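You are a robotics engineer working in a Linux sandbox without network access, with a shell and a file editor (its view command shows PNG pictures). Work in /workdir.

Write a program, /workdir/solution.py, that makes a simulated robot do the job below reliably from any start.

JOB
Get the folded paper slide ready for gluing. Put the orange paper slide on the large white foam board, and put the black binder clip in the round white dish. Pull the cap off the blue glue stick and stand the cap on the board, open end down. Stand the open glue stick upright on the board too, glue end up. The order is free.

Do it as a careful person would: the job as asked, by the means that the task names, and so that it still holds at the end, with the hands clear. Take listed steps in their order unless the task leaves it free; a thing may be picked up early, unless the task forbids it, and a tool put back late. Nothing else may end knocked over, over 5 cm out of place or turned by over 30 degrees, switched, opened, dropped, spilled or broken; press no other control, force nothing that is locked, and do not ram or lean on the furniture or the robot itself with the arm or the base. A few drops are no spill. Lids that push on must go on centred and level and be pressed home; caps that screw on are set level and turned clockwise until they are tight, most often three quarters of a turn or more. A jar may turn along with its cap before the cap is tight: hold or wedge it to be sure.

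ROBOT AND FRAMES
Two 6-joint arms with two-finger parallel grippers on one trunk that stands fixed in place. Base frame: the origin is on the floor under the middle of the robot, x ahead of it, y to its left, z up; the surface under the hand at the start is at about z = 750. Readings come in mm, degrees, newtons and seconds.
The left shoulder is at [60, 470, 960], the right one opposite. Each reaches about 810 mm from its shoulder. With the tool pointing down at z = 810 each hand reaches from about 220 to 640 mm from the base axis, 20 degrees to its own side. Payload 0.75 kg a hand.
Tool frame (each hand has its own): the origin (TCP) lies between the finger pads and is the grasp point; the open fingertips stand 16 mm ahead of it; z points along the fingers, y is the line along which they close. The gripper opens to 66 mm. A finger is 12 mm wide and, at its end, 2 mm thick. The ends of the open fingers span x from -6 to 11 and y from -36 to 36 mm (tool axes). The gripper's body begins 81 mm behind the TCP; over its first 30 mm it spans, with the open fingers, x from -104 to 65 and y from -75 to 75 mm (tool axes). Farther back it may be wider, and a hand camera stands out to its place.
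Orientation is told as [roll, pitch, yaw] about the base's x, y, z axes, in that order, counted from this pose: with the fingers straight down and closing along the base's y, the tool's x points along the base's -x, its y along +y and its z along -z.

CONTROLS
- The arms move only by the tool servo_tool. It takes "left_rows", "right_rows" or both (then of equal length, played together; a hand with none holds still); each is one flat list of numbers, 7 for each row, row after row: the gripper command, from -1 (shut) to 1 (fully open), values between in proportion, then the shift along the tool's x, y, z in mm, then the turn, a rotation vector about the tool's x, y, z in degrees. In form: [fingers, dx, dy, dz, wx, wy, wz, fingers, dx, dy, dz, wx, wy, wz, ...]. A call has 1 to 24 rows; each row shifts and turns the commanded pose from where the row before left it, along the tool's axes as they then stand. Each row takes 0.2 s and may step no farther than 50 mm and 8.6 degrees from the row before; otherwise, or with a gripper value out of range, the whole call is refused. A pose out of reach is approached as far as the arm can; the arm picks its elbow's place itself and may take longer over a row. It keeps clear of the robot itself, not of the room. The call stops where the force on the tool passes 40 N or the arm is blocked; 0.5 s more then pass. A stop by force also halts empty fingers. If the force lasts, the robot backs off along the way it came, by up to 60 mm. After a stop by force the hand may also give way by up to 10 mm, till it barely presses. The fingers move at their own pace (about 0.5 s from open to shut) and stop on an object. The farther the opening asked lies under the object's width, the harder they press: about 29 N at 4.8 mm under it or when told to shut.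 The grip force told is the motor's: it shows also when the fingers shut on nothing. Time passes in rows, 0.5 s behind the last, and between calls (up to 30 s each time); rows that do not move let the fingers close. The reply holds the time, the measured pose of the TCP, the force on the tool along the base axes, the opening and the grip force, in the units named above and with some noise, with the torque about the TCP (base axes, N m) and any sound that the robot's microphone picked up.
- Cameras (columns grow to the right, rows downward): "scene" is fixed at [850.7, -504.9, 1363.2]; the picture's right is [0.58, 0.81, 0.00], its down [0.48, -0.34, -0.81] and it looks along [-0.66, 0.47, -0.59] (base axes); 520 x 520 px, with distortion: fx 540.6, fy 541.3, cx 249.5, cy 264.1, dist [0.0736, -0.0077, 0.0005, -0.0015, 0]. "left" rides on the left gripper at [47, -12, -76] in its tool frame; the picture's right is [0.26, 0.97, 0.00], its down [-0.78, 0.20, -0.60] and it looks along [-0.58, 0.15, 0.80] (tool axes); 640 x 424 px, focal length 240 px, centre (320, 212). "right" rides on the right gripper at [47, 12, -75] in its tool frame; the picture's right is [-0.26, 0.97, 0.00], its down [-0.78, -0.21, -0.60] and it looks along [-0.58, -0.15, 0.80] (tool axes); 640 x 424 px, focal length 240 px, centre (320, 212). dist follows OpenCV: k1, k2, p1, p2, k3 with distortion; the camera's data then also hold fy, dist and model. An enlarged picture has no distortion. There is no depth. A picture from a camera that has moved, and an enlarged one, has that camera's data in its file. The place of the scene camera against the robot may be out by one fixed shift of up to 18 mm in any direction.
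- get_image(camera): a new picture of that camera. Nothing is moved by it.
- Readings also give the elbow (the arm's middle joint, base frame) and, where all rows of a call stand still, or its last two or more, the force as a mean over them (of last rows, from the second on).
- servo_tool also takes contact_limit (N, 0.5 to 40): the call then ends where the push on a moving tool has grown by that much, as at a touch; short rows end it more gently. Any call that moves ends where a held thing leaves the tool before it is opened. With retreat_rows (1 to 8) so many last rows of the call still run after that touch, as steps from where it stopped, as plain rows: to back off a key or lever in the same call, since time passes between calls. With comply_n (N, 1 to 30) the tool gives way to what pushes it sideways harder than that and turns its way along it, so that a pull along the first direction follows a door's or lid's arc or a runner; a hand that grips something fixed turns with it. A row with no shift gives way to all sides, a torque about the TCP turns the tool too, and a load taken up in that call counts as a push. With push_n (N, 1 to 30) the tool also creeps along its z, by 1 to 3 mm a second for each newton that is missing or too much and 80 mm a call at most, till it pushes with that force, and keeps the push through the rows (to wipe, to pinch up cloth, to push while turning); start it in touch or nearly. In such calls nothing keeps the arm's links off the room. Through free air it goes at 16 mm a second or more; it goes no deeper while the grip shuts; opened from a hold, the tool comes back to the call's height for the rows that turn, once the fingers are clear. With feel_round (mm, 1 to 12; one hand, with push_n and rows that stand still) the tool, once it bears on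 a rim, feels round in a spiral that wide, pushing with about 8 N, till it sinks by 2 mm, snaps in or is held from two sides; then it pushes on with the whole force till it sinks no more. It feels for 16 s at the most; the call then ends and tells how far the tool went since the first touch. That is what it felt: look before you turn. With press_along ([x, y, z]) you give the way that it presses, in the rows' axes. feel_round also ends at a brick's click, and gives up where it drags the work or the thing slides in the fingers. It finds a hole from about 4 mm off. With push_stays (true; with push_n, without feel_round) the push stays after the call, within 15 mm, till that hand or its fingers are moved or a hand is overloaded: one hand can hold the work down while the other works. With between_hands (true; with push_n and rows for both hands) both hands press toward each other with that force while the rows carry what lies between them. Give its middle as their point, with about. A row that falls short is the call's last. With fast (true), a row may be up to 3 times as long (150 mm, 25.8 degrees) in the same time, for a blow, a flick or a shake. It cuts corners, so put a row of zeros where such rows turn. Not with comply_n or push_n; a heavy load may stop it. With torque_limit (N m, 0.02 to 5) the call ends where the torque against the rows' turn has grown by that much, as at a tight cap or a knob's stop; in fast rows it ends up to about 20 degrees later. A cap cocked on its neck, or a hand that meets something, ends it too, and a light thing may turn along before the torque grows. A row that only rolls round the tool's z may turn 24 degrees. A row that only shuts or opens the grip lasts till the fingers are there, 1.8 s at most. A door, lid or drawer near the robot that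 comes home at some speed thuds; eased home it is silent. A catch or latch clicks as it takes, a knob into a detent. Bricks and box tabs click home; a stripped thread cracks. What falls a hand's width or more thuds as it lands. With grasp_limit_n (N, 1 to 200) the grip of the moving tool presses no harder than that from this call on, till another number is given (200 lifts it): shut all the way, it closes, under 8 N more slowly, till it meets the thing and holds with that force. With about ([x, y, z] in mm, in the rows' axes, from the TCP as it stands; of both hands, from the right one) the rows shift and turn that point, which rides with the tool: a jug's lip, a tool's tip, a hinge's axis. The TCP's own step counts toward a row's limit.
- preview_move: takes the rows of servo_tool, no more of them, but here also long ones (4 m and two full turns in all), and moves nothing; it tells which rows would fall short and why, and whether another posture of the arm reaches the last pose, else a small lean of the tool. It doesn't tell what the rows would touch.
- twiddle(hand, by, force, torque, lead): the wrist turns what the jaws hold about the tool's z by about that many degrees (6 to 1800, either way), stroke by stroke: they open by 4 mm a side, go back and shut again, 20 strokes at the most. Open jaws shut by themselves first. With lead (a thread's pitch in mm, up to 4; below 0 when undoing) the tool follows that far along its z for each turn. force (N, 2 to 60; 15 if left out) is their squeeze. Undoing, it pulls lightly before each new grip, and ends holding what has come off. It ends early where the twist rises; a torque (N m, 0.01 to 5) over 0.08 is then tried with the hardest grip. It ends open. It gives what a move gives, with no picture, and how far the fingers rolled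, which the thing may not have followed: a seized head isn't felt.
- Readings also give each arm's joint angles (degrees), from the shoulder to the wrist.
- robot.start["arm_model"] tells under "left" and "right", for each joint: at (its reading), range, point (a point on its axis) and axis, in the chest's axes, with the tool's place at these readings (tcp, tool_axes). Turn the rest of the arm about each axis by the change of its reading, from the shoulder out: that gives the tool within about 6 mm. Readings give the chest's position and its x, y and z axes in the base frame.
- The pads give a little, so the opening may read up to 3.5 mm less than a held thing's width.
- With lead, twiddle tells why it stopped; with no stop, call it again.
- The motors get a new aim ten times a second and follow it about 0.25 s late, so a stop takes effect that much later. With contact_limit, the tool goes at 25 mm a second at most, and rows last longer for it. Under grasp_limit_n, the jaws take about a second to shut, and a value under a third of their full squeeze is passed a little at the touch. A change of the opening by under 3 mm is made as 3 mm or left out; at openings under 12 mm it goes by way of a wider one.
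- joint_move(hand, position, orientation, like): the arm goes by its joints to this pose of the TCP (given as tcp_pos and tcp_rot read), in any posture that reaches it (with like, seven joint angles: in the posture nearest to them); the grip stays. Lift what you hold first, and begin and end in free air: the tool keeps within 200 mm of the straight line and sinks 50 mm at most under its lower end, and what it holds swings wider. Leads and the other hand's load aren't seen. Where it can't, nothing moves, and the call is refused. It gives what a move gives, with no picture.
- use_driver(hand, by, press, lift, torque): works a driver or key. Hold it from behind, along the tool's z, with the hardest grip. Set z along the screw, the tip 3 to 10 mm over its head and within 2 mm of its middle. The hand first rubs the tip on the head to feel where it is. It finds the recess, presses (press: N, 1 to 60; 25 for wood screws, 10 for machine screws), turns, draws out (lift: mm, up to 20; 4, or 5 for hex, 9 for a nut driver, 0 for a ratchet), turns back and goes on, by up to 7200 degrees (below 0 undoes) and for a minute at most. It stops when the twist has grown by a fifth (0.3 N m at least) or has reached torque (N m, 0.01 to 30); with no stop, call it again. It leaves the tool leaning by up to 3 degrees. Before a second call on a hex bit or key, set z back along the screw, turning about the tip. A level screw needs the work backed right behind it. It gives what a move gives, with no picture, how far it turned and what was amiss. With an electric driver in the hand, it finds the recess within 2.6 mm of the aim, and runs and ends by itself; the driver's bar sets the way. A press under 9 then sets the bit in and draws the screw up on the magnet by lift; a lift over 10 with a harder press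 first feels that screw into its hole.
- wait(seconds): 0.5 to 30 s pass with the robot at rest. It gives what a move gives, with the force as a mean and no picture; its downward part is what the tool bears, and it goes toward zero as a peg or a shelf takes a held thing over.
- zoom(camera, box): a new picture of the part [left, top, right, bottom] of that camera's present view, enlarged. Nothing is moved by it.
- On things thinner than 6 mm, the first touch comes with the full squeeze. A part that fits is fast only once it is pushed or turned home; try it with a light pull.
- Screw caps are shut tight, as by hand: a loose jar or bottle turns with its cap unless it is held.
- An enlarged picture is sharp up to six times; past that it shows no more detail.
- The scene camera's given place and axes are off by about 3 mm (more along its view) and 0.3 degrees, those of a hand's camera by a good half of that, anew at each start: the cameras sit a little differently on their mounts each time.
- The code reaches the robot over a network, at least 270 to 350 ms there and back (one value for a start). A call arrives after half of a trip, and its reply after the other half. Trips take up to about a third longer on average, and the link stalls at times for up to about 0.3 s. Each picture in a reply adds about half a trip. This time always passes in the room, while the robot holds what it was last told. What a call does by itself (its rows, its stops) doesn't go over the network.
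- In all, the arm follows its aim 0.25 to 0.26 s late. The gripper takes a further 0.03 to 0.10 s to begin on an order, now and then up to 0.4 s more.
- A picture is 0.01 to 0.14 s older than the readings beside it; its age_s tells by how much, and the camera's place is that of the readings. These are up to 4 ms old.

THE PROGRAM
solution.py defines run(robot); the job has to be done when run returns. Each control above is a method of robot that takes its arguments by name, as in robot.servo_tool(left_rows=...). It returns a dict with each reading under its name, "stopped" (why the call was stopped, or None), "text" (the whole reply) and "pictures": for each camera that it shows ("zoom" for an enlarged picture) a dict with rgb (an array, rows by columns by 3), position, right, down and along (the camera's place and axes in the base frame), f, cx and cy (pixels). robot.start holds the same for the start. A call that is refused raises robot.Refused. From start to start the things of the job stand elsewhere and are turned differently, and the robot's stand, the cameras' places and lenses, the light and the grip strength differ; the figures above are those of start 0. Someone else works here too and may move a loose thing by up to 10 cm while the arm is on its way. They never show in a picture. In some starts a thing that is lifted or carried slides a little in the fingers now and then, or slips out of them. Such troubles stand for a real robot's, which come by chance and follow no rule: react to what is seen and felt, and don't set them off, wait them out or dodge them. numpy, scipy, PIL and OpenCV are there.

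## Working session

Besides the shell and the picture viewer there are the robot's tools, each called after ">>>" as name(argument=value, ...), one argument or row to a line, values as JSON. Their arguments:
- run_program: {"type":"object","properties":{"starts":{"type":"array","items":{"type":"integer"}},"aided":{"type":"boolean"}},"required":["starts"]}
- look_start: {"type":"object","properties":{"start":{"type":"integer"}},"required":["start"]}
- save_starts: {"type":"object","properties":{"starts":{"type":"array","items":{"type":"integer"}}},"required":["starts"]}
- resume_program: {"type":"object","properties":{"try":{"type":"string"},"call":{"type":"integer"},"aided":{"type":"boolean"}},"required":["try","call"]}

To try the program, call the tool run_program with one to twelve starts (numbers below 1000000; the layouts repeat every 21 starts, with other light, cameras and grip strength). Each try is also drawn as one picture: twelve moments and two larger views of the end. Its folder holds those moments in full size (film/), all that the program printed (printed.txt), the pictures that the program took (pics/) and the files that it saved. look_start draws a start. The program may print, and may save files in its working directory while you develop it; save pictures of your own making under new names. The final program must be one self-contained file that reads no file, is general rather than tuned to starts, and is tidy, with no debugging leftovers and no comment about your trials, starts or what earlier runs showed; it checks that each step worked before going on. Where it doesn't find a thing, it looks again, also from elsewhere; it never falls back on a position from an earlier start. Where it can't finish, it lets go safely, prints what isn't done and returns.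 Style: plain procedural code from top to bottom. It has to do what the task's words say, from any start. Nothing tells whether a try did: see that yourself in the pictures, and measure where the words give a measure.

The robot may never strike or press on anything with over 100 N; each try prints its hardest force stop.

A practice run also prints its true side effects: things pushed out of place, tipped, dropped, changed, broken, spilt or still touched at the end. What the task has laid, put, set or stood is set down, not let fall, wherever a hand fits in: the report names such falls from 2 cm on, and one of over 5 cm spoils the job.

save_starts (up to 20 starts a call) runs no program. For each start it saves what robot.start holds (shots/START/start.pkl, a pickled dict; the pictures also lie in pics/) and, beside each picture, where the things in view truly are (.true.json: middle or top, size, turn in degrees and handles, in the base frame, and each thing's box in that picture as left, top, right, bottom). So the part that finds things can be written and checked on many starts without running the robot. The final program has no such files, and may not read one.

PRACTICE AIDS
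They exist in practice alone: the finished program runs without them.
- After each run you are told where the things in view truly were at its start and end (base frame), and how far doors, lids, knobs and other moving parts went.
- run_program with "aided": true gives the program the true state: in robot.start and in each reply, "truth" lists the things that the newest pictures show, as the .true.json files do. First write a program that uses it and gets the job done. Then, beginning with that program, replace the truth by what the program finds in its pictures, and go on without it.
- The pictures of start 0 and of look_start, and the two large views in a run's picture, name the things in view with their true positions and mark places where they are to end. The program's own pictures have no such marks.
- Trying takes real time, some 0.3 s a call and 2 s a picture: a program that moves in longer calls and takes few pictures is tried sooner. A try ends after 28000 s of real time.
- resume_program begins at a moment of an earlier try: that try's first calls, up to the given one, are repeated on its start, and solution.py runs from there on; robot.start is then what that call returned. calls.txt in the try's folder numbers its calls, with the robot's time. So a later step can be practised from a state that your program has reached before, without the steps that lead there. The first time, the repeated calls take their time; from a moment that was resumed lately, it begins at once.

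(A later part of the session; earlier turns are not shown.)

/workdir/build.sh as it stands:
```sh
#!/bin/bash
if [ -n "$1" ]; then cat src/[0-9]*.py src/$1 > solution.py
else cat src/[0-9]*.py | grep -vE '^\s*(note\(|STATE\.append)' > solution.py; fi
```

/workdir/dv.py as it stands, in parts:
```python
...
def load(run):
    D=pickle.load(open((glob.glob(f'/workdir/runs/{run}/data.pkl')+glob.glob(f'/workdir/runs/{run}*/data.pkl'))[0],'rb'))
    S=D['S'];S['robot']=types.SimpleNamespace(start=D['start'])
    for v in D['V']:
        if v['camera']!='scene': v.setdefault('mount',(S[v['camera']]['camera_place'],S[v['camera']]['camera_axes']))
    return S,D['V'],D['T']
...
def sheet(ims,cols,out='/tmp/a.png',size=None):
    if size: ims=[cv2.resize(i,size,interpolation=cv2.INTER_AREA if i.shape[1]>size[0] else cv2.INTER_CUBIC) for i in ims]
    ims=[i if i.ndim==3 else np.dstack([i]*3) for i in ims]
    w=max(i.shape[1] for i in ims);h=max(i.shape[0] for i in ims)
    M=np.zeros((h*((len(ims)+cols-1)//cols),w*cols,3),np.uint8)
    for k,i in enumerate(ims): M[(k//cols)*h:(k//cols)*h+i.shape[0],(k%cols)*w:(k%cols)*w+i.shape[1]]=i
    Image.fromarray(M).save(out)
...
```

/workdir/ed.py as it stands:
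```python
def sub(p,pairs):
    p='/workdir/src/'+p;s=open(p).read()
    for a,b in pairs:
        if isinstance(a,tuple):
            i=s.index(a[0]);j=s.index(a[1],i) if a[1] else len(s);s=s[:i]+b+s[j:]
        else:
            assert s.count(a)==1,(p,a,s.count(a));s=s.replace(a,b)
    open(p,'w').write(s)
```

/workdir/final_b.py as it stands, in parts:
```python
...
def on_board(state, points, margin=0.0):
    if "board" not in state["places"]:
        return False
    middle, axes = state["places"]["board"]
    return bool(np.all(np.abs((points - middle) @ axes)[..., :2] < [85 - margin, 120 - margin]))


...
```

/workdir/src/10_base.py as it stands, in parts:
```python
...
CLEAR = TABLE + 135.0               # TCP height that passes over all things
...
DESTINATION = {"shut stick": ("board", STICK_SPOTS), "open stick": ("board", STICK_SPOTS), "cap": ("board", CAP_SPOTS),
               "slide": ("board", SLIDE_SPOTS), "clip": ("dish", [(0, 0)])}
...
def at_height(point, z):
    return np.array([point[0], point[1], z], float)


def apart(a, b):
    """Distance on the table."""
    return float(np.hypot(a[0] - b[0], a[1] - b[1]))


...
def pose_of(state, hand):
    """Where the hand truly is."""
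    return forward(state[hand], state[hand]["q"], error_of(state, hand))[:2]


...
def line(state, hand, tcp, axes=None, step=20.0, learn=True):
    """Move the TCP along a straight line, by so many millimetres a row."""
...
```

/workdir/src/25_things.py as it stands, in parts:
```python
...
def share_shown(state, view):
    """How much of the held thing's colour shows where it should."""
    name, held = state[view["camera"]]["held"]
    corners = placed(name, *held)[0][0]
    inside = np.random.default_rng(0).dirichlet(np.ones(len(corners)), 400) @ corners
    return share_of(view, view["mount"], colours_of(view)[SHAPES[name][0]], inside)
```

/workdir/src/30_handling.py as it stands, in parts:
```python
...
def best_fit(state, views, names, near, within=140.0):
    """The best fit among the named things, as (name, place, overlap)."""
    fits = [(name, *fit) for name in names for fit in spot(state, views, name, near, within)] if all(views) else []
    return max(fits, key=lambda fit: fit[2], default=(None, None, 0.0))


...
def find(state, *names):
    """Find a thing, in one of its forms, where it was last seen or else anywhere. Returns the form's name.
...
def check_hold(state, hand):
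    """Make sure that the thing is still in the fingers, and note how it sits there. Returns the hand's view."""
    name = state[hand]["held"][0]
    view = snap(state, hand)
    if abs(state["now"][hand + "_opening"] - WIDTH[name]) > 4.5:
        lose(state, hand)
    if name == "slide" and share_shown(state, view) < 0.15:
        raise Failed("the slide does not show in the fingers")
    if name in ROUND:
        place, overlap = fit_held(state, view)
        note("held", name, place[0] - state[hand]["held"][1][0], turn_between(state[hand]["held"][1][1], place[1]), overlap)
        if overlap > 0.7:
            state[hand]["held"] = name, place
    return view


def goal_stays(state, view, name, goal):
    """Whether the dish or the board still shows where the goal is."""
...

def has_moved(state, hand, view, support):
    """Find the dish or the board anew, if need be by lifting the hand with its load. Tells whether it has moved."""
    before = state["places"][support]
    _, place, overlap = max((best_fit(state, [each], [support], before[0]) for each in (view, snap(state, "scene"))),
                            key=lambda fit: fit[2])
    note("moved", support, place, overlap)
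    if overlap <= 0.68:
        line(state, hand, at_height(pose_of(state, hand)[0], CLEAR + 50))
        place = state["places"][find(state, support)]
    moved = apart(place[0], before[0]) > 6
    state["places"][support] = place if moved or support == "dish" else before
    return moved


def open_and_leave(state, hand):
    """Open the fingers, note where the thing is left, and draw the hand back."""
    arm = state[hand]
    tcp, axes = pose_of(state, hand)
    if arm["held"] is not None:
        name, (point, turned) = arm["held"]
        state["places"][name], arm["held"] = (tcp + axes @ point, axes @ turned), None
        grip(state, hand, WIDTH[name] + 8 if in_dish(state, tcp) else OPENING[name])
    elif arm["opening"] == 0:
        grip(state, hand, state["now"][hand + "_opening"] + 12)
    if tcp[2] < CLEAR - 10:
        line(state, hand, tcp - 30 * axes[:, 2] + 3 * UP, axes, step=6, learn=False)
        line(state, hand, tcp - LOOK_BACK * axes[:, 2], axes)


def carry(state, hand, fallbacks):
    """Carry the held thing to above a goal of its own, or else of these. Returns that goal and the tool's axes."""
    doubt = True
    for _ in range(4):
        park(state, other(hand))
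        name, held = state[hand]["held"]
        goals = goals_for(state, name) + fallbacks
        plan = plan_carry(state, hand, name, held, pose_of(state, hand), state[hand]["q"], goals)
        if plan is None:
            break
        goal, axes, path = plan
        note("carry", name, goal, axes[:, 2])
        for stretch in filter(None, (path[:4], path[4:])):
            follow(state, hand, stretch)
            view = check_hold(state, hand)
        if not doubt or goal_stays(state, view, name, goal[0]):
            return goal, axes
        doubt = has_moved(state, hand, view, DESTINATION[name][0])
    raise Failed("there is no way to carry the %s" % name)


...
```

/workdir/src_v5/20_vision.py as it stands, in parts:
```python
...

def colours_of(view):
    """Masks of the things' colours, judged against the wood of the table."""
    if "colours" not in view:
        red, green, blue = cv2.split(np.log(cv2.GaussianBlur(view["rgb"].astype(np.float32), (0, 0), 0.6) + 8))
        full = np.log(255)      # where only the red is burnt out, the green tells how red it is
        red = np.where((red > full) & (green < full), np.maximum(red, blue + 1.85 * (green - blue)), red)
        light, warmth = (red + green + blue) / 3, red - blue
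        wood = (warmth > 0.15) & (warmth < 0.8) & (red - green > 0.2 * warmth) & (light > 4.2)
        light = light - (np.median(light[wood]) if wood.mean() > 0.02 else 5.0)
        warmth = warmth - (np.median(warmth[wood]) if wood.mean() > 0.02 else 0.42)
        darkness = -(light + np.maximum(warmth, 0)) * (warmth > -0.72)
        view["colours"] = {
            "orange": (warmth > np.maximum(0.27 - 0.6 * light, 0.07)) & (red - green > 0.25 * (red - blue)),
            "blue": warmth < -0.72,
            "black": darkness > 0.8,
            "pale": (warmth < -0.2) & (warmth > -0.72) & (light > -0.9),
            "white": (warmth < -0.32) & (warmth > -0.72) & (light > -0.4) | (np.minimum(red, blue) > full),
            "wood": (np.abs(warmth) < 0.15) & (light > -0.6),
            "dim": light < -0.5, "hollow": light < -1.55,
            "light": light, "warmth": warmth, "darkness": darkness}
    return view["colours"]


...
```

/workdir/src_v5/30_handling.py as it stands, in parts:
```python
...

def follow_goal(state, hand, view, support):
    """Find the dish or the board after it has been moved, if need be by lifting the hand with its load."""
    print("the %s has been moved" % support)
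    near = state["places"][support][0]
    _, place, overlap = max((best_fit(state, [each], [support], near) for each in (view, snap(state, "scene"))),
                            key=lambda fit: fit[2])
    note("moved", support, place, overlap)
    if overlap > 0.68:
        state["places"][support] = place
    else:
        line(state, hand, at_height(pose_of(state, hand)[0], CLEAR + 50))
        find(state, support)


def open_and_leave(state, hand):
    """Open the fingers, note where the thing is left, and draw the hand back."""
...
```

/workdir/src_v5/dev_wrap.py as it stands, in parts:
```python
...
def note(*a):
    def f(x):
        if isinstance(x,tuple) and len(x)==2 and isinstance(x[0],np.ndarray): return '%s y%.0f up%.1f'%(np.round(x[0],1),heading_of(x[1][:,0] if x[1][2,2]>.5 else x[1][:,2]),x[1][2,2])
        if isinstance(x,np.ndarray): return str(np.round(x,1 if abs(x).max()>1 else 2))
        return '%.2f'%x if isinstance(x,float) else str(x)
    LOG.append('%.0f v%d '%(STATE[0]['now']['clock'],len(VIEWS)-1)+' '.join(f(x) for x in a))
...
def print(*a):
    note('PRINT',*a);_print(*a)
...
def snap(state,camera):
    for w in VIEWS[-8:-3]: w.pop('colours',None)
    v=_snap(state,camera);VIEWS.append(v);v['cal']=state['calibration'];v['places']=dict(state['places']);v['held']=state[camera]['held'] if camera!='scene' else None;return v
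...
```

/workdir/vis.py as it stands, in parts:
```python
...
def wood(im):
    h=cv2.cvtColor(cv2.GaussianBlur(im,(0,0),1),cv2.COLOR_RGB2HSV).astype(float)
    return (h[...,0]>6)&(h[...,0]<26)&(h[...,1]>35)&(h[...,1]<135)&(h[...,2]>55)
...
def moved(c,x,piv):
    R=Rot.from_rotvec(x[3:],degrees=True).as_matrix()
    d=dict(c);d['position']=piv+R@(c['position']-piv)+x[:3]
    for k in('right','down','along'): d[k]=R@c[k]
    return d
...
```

```bash
cd /workdir; cat > /tmp/e.py <<'E'
import sys;sys.path.insert(0,'/workdir')
from ed import *
sub('30_handling.py',[
(('def has_moved(','def open_and_leave('),'''def follow_goal(state, hand, view, support):
    """Find the dish or the board anew, if need be by lifting the hand with its load. Returns how far it has moved."""
    near = state["places"][support][0]
    _, place, overlap = max((best_fit(state, [each], [support], near) for each in (view, snap(state, "scene"))),
                            key=lambda fit: fit[2])
    note("moved", support, place, overlap)
    if overlap > 0.68:
        state["places"][support] = place
    else:
        line(state, hand, at_height(pose_of(state, hand)[0], CLEAR + 50))
        find(state, support)
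    return apart(state["places"][support][0], near)


'''),
('''    doubt = True
''','''    only_shade = False      # shade on the board can look like the bare table
'''),
('''        if not doubt or goal_stays(state, view, name, goal[0]):
            return goal, axes
        doubt = has_moved(state, hand, view, DESTINATION[name][0])
''','''        if only_shade or goal_stays(state, view, name, goal[0]):
            return goal, axes
        support = DESTINATION[name][0]
        only_shade = follow_goal(state, hand, view, support) < 6 and support == "board"
'''),
])
E
python3 /tmp/e.py; ./build.sh; python3 lint.py | grep -v shadows; grep -n "aims\[-1:\]\|follow(state" src/[0-9]*.py; ./build.sh dev_wrap.py; cat lg.py
```

```text
unused top ['run']
src/10_base.py:275:def follow(state, hand, path, learn=True):
src/10_base.py:285:    if not send(state, {hand: aims + aims[-1:]}):
src/10_base.py:306:    follow(state, hand, path, learn)
src/10_base.py:318:            follow(state, hand, [arm["q"] + np.r_[change, 0, 0, 0]])
src/10_base.py:344:    follow(state, hand, path)
src/30_handling.py:412:            follow(state, hand, stretch)
import re,sys,glob,numpy as np
for f in sorted(sum((glob.glob('runs/%s*/log.txt'%a) for a in sys.argv[1:]),[])):
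    out=[]
    for l in open(f):
        l=l.strip()
        m=re.match(r'\d+ v\d+ held (.*?) \[(.*?)\] \[(.*?)\] (.*)',l)
        if m and (np.linalg.norm(np.array(m[2].split(),float))>2.2 or abs(np.array(m[3].split(),float)).max()>3): out.append(l)
        m=re.match(r'\d+ v\d+ (gripped \S+|down) \[(.*?)\]',l)
        if m and np.linalg.norm(np.array(m[2].split(),float))>3.6: out.append(l)
        m=re.match(r"\d+ v\d+ (\(.*?\)) \[.*?\] .* ([\d.]+)$",l)
        if m and float(m[2])<0.72 and 'clip' not in m[1]: out.append(l)
        m=re.match(r"\d+ v\d+ (left|right) .* ([\d.]+)$",l)
        if m and float(m[2])<0.78: out.append(l)
        m=re.match(r"\d+ v\d+ share (.*)",l)
        if m and float(m[1])<0.68: out.append(l)
        m=re.match(r"\d+ v\d+ bare (.*)",l)
        if m and float(m[1])>0.2: out.append(l)
        if ' survey ' in l and int(l.split()[0])>30 and 'clip' not in l: out.append(l)
        if 'PRINT' in l and 'all done' not in l and 'clip is not to be' not in l: out.append(l)
    print(f[5:-8],*[o[:120] for o in out[:12]],sep='\n   ')
```

>>> run_program(
  starts=[4006,3201],
)

```text
start 4006: the program ran to its end; ended at 511 s after 274 calls; force stops 0; side effects: none; picture: runs/030_start4006/film.png
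truly, at the start (base frame, mm): paper slide middle [506.0, 13.0, 761.0], its own corners [[450.0, 58.0, 758.0], [435.0, 23.0, 758.0], [544.0, -18.0, 750.0], [555.0, 7.0, 750.0]], 75% lying open; foam base board top [320.0, 150.0, 755.0], turned -90.0 degrees; binder clip middle [496.0, -61.0, 758.0], turned 68.0 degrees; ramekin middle [257.0, -283.0, 773.0], turned 39.0 degrees; glue stick middle [380.0, -80.0, 791.0], turned -90.0 degrees; glue stick cap middle [380.0, -80.0, 822.0], turned -90.0 degrees; foam base board middle [320.0, 150.0, 752.0], turned -90.0 degrees; blue glue stick knob middle [380.0, -80.0, 756.0], turned to -0.0 degrees (shut 0.0, open 720.0); paper swim ring middle [435.0, -365.0, 750.0], its own corners [[424.0, -354.0, 750.0], [424.0, -376.0, 750.0], [446.0, -376.0, 750.0], [446.0, -354.0, 750.0]], 100% lying open; black binder clip upper wire middle [498.0, -55.0, 766.0], turned to -0.0 degrees (shut 0.0, open 160.0); black binder clip jaw middle [495.0, -63.0, 758.0], turned to -0.0 degrees (shut 0.0, open 38.0); black binder clip lower wire middle [501.0, -50.0, 751.0], turned to -0.0 degrees (shut 0.0, open 160.0); paper swim ring middle [543.0, -152.0, 750.0], its own corners [[532.0, -141.0, 750.0], [532.0, -163.0, 750.0], [554.0, -163.0, 750.0], [554.0, -141.0, 750.0]], 100% lying open; wooden parasol stand middle [500.0, -395.0, 763.0], turned -90.0 degrees; paper air bed middle [546.0, -148.0, 750.0], its own corners [[530.0, -143.0, 750.0], [536.0, -162.0, 750.0], [566.0, -151.0, 750.0], [560.0, -133.0, 750.0]], 100% lying open; paper swim ring middle [430.0, -435.0, 750.0], its own corners [[419.0, -424.0, 750.0], [419.0, -446.0, 750.0], [441.0, -446.0, 750.0], [441.0, -424.0, 750.0]], 100% lying open
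truly, at the end (base frame, mm): paper slide middle [335.0, 198.0, 766.0], its own corners [[274.0, 236.0, 763.0], [263.0, 200.0, 763.0], [377.0, 171.0, 755.0], [385.0, 198.0, 755.0]], 73% lying open; foam base board top [321.0, 150.0, 755.0], turned -90.0 degrees; binder clip middle [259.0, -282.0, 766.0], turned 68.0 degrees; ramekin middle [257.0, -283.0, 773.0], turned 39.0 degrees; glue stick middle [325.0, 69.0, 796.0], turned -69.0 degrees; black binder clip upper wire middle [261.0, -276.0, 774.0], turned to -0.0 degrees (shut 0.0, open 160.0); black binder clip jaw middle [258.0, -283.0, 766.0], turned to -0.0 degrees (shut 0.0, open 38.0); paper swim ring middle [430.0, -435.0, 750.0], its own corners [[419.0, -424.0, 750.0], [419.0, -446.0, 750.0], [441.0, -446.0, 750.0], [441.0, -424.0, 750.0]], 100% lying open; black binder clip lower wire middle [263.0, -270.0, 759.0], turned to -0.0 degrees (shut 0.0, open 160.0); paper swim ring middle [435.0, -365.0, 750.0], its own corners [[424.0, -354.0, 750.0], [424.0, -376.0, 750.0], [446.0, -376.0, 750.0], [446.0, -354.0, 750.0]], 100% lying open; wooden parasol stand middle [500.0, -395.0, 763.0], turned -90.0 degrees; craft paper sheet middle [512.0, 435.0, 750.0], its own corners [[411.0, 514.0, 750.0], [403.0, 367.0, 750.0], [613.0, 356.0, 750.0], [621.0, 503.0, 750.0]], 100% lying open; foam base board middle [321.0, 150.0, 752.0], turned -90.0 degrees; glue stick cap middle [321.0, 122.0, 766.0], turned -70.0 degrees; hot glue rod middle [647.0, -552.0, 868.0], slid to 0.0 (shut 0.0, open 45.0); blue glue stick glue middle [325.0, 69.0, 805.0], slid to 0.0 (shut 0.0, open 8.0)
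truly, parts that move: blue glue stick knob turns from 0 (shut) to 720 (open) degrees: -0 at the start, -0 to 0.2 on the way, 0.2 at the end; black binder clip upper wire turns from 0 (shut) to 160 (open) degrees: -0 at the start, -0 to -0 on the way, -0 at the end; black binder clip jaw turns from 0 (shut) to 38 (open) degrees: -0 at the start, -0 to -0 on the way, -0 at the end; black binder clip lower wire turns from 0 (shut) to 160 (open) degrees: -0 at the start, -0 to 0.1 on the way, -0 at the end; hot glue rod slides from 0 (shut) to 45 (open) mm: 0 at the start, 0 to 0 on the way, 0 at the end; glue gun switch slides from 0 (shut) to 8 (open) mm: 0 at the start, 0 to 0 on the way, 0 at the end; blue glue stick glue slides from 0 (shut) to 8 (open) mm: 0 at the start, 0 to 0 on the way, 0 at the end
the slide does not show in the fingers
all done

start 3201: the program ran to its end; ended at 534 s after 288 calls; force stops 0; side effects: none; picture: runs/030_start3201/film.png
truly, at the start (base frame, mm): paper slide middle [506.0, 113.0, 761.0], its own corners [[450.0, 158.0, 758.0], [435.0, 123.0, 758.0], [544.0, 82.0, 750.0], [555.0, 107.0, 750.0]], 75% lying open; foam base board top [320.0, 250.0, 755.0], turned -90.0 degrees; binder clip middle [515.0, 36.0, 758.0], turned -33.0 degrees; ramekin middle [285.0, -251.0, 773.0], turned -163.0 degrees; glue stick middle [380.0, 20.0, 791.0], turned -90.0 degrees; glue stick cap middle [380.0, 20.0, 822.0], turned -90.0 degrees; blue glue stick knob middle [380.0, 20.0, 756.0], turned to -0.0 degrees (shut 0.0, open 720.0); foam base board middle [320.0, 250.0, 752.0], turned -90.0 degrees; paper swim ring middle [435.0, -265.0, 750.0], its own corners [[424.0, -254.0, 750.0], [424.0, -276.0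, 750.0], [446.0, -276.0, 750.0], [446.0, -254.0, 750.0]], 100% lying open; paper swim ring middle [543.0, -52.0, 750.0], its own corners [[532.0, -41.0, 750.0], [532.0, -63.0, 750.0], [554.0, -63.0, 750.0], [554.0, -41.0, 750.0]], 100% lying open; black binder clip upper wire middle [520.0, 32.0, 766.0], turned to -0.0 degrees (shut 0.0, open 160.0); paper air bed middle [546.0, -48.0, 750.0], its own corners [[530.0, -43.0, 750.0], [536.0, -62.0, 750.0], [566.0, -51.0, 750.0], [560.0, -33.0, 750.0]], 100% lying open; black binder clip jaw middle [513.0, 37.0, 758.0], turned to -0.0 degrees (shut 0.0, open 38.0); wooden parasol stand middle [500.0, -295.0, 763.0], turned -90.0 degrees; black binder clip lower wire middle [525.0, 29.0, 751.0], turned to -0.0 degrees (shut 0.0, open 160.0); paper swim ring middle [430.0, -335.0, 750.0], its own corners [[419.0, -324.0, 750.0], [419.0, -346.0, 750.0], [441.0, -346.0, 750.0], [441.0, -324.0, 750.0]], 100% lying open
truly, at the end (base frame, mm): paper slide middle [330.0, 300.0, 766.0], its own corners [[273.0, 343.0, 763.0], [259.0, 307.0, 763.0], [370.0, 270.0, 755.0], [380.0, 296.0, 755.0]], 75% lying open; foam base board top [321.0, 250.0, 755.0], turned -90.0 degrees; binder clip middle [285.0, -246.0, 766.0], turned -33.0 degrees; ramekin middle [285.0, -249.0, 773.0], turned -165.0 degrees; glue stick middle [322.0, 169.0, 796.0], turned -86.0 degrees; black binder clip upper wire middle [291.0, -250.0, 774.0], turned to 0.0 degrees (shut 0.0, open 160.0); black binder clip jaw middle [284.0, -245.0, 766.0], turned to -0.0 degrees (shut 0.0, open 38.0); black binder clip lower wire middle [295.0, -253.0, 759.0], turned to -0.0 degrees (shut 0.0, open 160.0); paper swim ring middle [430.0, -335.0, 750.0], its own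 corners [[419.0, -324.0, 750.0], [419.0, -346.0, 750.0], [441.0, -346.0, 750.0], [441.0, -324.0, 750.0]], 100% lying open; foam base board middle [321.0, 250.0, 752.0], turned -90.0 degrees; glue stick cap middle [325.0, 220.0, 766.0], turned -117.0 degrees; blue glue stick glue middle [322.0, 169.0, 805.0], slid to 0.0 (shut 0.0, open 8.0); paper swim ring middle [435.0, -265.0, 750.0], its own corners [[424.0, -254.0, 750.0], [424.0, -276.0, 750.0], [446.0, -276.0, 750.0], [446.0, -254.0, 750.0]], 100% lying open; craft paper sheet middle [512.0, 535.0, 750.0], its own corners [[411.0, 614.0, 750.0], [403.0, 467.0, 750.0], [613.0, 455.0, 750.0], [621.0, 603.0, 750.0]], 100% lying open; wooden parasol stand middle [500.0, -295.0, 763.0], turned -90.0 degrees; blue glue stick knob middle [322.0, 169.0, 761.0], turned to 0.4 degrees (shut 0.0, open 720.0)
truly, parts that move: blue glue stick knob turns from 0 (shut) to 720 (open) degrees: -0 at the start, -0 to 0.4 on the way, 0.4 at the end; black binder clip upper wire turns from 0 (shut) to 160 (open) degrees: -0 at the start, -0 to -0 on the way, 0 at the end; black binder clip jaw turns from 0 (shut) to 38 (open) degrees: -0 at the start, -0 to -0 on the way, -0 at the end; black binder clip lower wire turns from 0 (shut) to 160 (open) degrees: -0 at the start, -0 to 0.1 on the way, -0 at the end; hot glue rod slides from 0 (shut) to 45 (open) mm: 0 at the start, 0 to 0 on the way, 0 at the end; glue gun switch slides from 0 (shut) to 8 (open) mm: 0 at the start, 0 to 0 on the way, 0 at the end; glue gun trigger slides from 0 (shut) to 10 (open) mm: -0 at the start, -0 to -0 on the way, -0 at the end; blue glue stick glue slides from 0 (shut) to 8 (open) mm: 0 at the start, 0 to 0 on the way, 0 at the end
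all done
```

```bash
cd /workdir; python3 lg.py 030; grep -n "free\|bare\|moved" runs/030_start4006/log.txt | cut -c1-110; cat > /tmp/e.py <<'E'
import sys;sys.path.insert(0,'/workdir')
from ed import *
sub('20_vision.py',[
('''def colours_of(view):
''','''def against_wood(light, warmth, wood):
    """Light and warmth as they differ from those of the wood, or from its usual ones where little of it shows."""
    if wood.mean() < 0.02:
        return light - 5.0, warmth - 0.42
    return light - np.median(light[wood]), warmth - np.median(warmth[wood])


def colours_of(view):
'''),
('''        light = light - (np.median(light[wood]) if wood.mean() > 0.02 else 5.0)
        warmth = warmth - (np.median(warmth[wood]) if wood.mean() > 0.02 else 0.42)
''','''        light, warmth = against_wood(light, warmth, wood)
'''),
])
E
cat > t6.py <<'E'
exec(open('/workdir/dv.py').read())
def note(*a): pass
S,V,T=load('030_start4006')
ims=[]
for i,v in enumerate(V):
    if v.get('held') and v['held'][0]=='slide':
        S[v['camera']]['held']=v['held']
        c=colours_of(v)
        red, green, blue = cv2.split(np.log(cv2.GaussianBlur(v['rgb'].astype(np.float32), (0, 0), 0.6) + 8))
        print(i,share_shown(S,v),'ref',np.median((red-blue-c['warmth'])[300:]),np.median(((red+green+blue)/3-c['light'])[300:]))
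        o=v['rgb'].copy();o[c['orange']]=(255,0,255);ims+= [v['rgb'],o]
sheet(ims[:4],4,size=(320,212))
E
python3 t6.py
```

```text
030_start3201
   310 v43 survey slide [314.8 305.7 755. ] y169 up1.0 0.65
   448 v66 survey slide [314.7 305.  755. ] y168 up1.0 0.66
   524 v80 survey slide [315.1 305.2 755. ] y168 up1.0 0.66
030_start4006
   30 v5 ('open stick', 'shut stick') [384.4 -79.  818. ] shut stick [385.9 -76.7 750. ] y0 up1.0 0.59
   161 v21 held cap [-2.9  0.  -0.7] [ 0. -7.  0.] 0.79
   176 v22 held cap [2.2 0.  3.3] [ 0.   -0.96 -0.  ] 0.83
   181 v24 held cap [-1.3  0.  -2.1] [-0.   1.1  0. ] 0.84
   211 v28 ('open stick',) [327.1  71.3 814.7] open stick [328.5  72.2 755. ] y0 up1.0 0.63
   286 v39 PRINT the slide does not show in the fingers
   338 v46 bare 0.25
10:48 v7 free [384.6 -75.9 750. ] 0.76 [  5.   14.9 -11.7] 0.84
12:52 v8 free [384.1 -76.7 750. ] 0.83 [ 1.   2.6 -2.4] 0.86
18:71 v10 bare 0.06
26:124 v17 free [323.8  70.1 755. ] 0.83 [ 0.3  5.3 -2.4] 0.85
29:127 v18 free [324.1  71.3 755. ] 0.90 [ 0.03  0.81 -0.41] 0.91
33:139 v19 free [325.5  71.7 755. ] 0.91 [ 0.1 -1.2 -1.1] 0.91
35:142 v20 free [324.9  71.9 755. ] 0.91 [ 0.09 -0.39 -0.3 ] 0.92
53:178 v23 bare 0.00
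81:338 v46 bare 0.25
39 0.005420054200542005 ref 0.5318837 5.097385
45 0.6684931506849315 ref 0.4296918 5.0220904
46 0.9205479452054794 ref 0.2781465 5.223014
47 0.9397260273972603 ref 0.2773056 5.2264524
48 1.0 ref 0.29634142 5.214943
```

View /tmp/a.png

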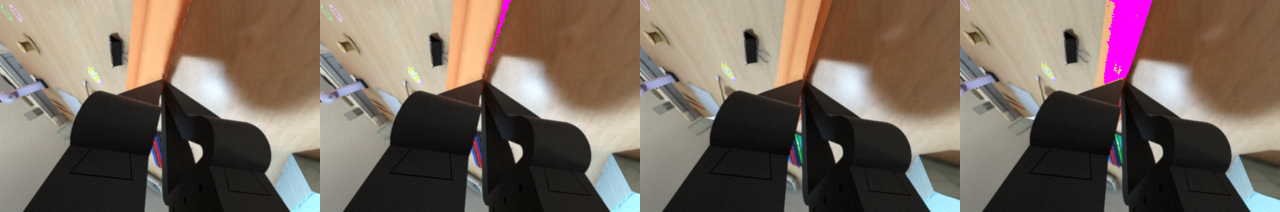

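```bash
cd /workdir; cat > t4.py <<'E'
import glob,numpy as np,cv2,pickle
from PIL import Image
R=[]
for d in sorted(glob.glob('runs/02[348]_*')+glob.glob('runs/030_*')):
  for f in sorted(glob.glob(d+'/pics/*.png')):
    if 'zoom' in f: continue
    rgb=np.array(Image.open(f).convert('RGB'))
    red, green, blue = cv2.split(np.log(cv2.GaussianBlur(rgb.astype(np.float32), (0, 0), 0.6) + 8))
    full=np.log(255)
    red = np.where((red > full) & (green < full), np.maximum(red, blue + 1.85 * (green - blue)), red)
    light, warmth = (red + green + blue) / 3, red - blue
    wood = (warmth > 0.15) & (warmth < 0.8) & (red - green > 0.2 * warmth) & (light > 4.2)
    if wood.mean()<0.02: continue
    R.append((f,*np.percentile(warmth[wood],[50,25])))
A=np.array([r[1:] for r in R]);d=A[:,0]-A[:,1]
print(len(A),np.percentile(d,[0,10,50,90,95,97,99,100]).round(3),(d>0.1).mean())
for i in np.argsort(-d)[:10]: print(R[i][0],np.round(R[i][1:],2))
E
python3 t4.py
```

```text
2059 [0.011 0.03  0.053 0.09  0.114 0.13  0.175 0.322] 0.07285089849441477
runs/030_start4006/pics/181_left.png [0.53 0.21]
runs/028_start4006/pics/198_left.png [0.46 0.21]
runs/024_start3311/pics/013_left.png [0.45 0.21]
runs/030_start4006/pics/209_left.png [0.43 0.2 ]
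runs/028_start4006/pics/226_left.png [0.43 0.2 ]
runs/024_start3311/pics/000_left.png [0.41 0.21]
runs/024_start3311/pics/154_left.png [0.43 0.23]
runs/024_start3311/pics/069_left.png [0.44 0.23]
runs/024_start3311/pics/165_left.png [0.44 0.23]
runs/024_start3311/pics/142_left.png [0.44 0.23]
```

```bash
cd /workdir; cat > /tmp/e.py <<'E'
import sys;sys.path.insert(0,'/workdir')
from ed import *
sub('30_handling.py',[
('''    if name == "slide" and share_shown(state, view) < 0.15:
''','''    if name == "slide" and on_board(state, pose_of(state, hand)[0]) and share_shown(state, view) < 0.25:
'''),
('''    """Make sure that the thing is still in the fingers, and note how it sits there. Returns the hand's view."""
''','''    """Make sure that the thing is still in the fingers, and note how it sits there. Returns the hand's view.

    The slide is too thin to be felt, so it is looked for against the white board.
    """
''')])
E
python3 /tmp/e.py; ./build.sh; python3 lint.py | grep -v shadows; cp solution.py final_c.py; cp -r src src_v6; diff final_b.py solution.py | grep '^>'
```

```text
unused top ['run']
>     So its height is left open, if that agrees better with its known place.
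>     known = state["places"][name]
>     points = [middle_of(name, known) + [x, y, 0] for x in (0, -7, 7) for y in (0, -7, 7)]
>     rests = [turn([0, 0, yaw]) @ known[1] for yaw in ((0, 180) if name == "clip" else (0,))]
>         if abs(shift[2]) < 12 and better > 0.8 and apart(place[0] + shift, known[0]) < apart(place[0], known[0]):
>     """Make sure that the thing is still in the fingers, and note how it sits there. Returns the hand's view.
> 
>     The slide is too thin to be felt, so it is looked for against the white board.
>     """
>     if abs(state["now"][hand + "_opening"] - WIDTH[name]) > 4.5:
>     if name == "slide" and on_board(state, pose_of(state, hand)[0]) and share_shown(state, view) < 0.25:
>         raise Failed("the slide does not show in the fingers")
>     """Find the dish or the board anew, if need be by lifting the hand with its load. Returns how far it has moved."""
>     return apart(state["places"][support][0], near)
>     only_shade = False      # shade on the board can look like the bare table
>     for _ in range(4):
>         for stretch in filter(None, (path[:4], path[4:])):
>             follow(state, hand, stretch)
>             view = check_hold(state, hand)
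>         if only_shade or goal_stays(state, view, name, goal[0]):
>         support = DESTINATION[name][0]
>         only_shade = follow_goal(state, hand, view, support) < 6 and support == "board"
>         except Exception as trouble:        # also a refused call, or a picture that allows no fit
```

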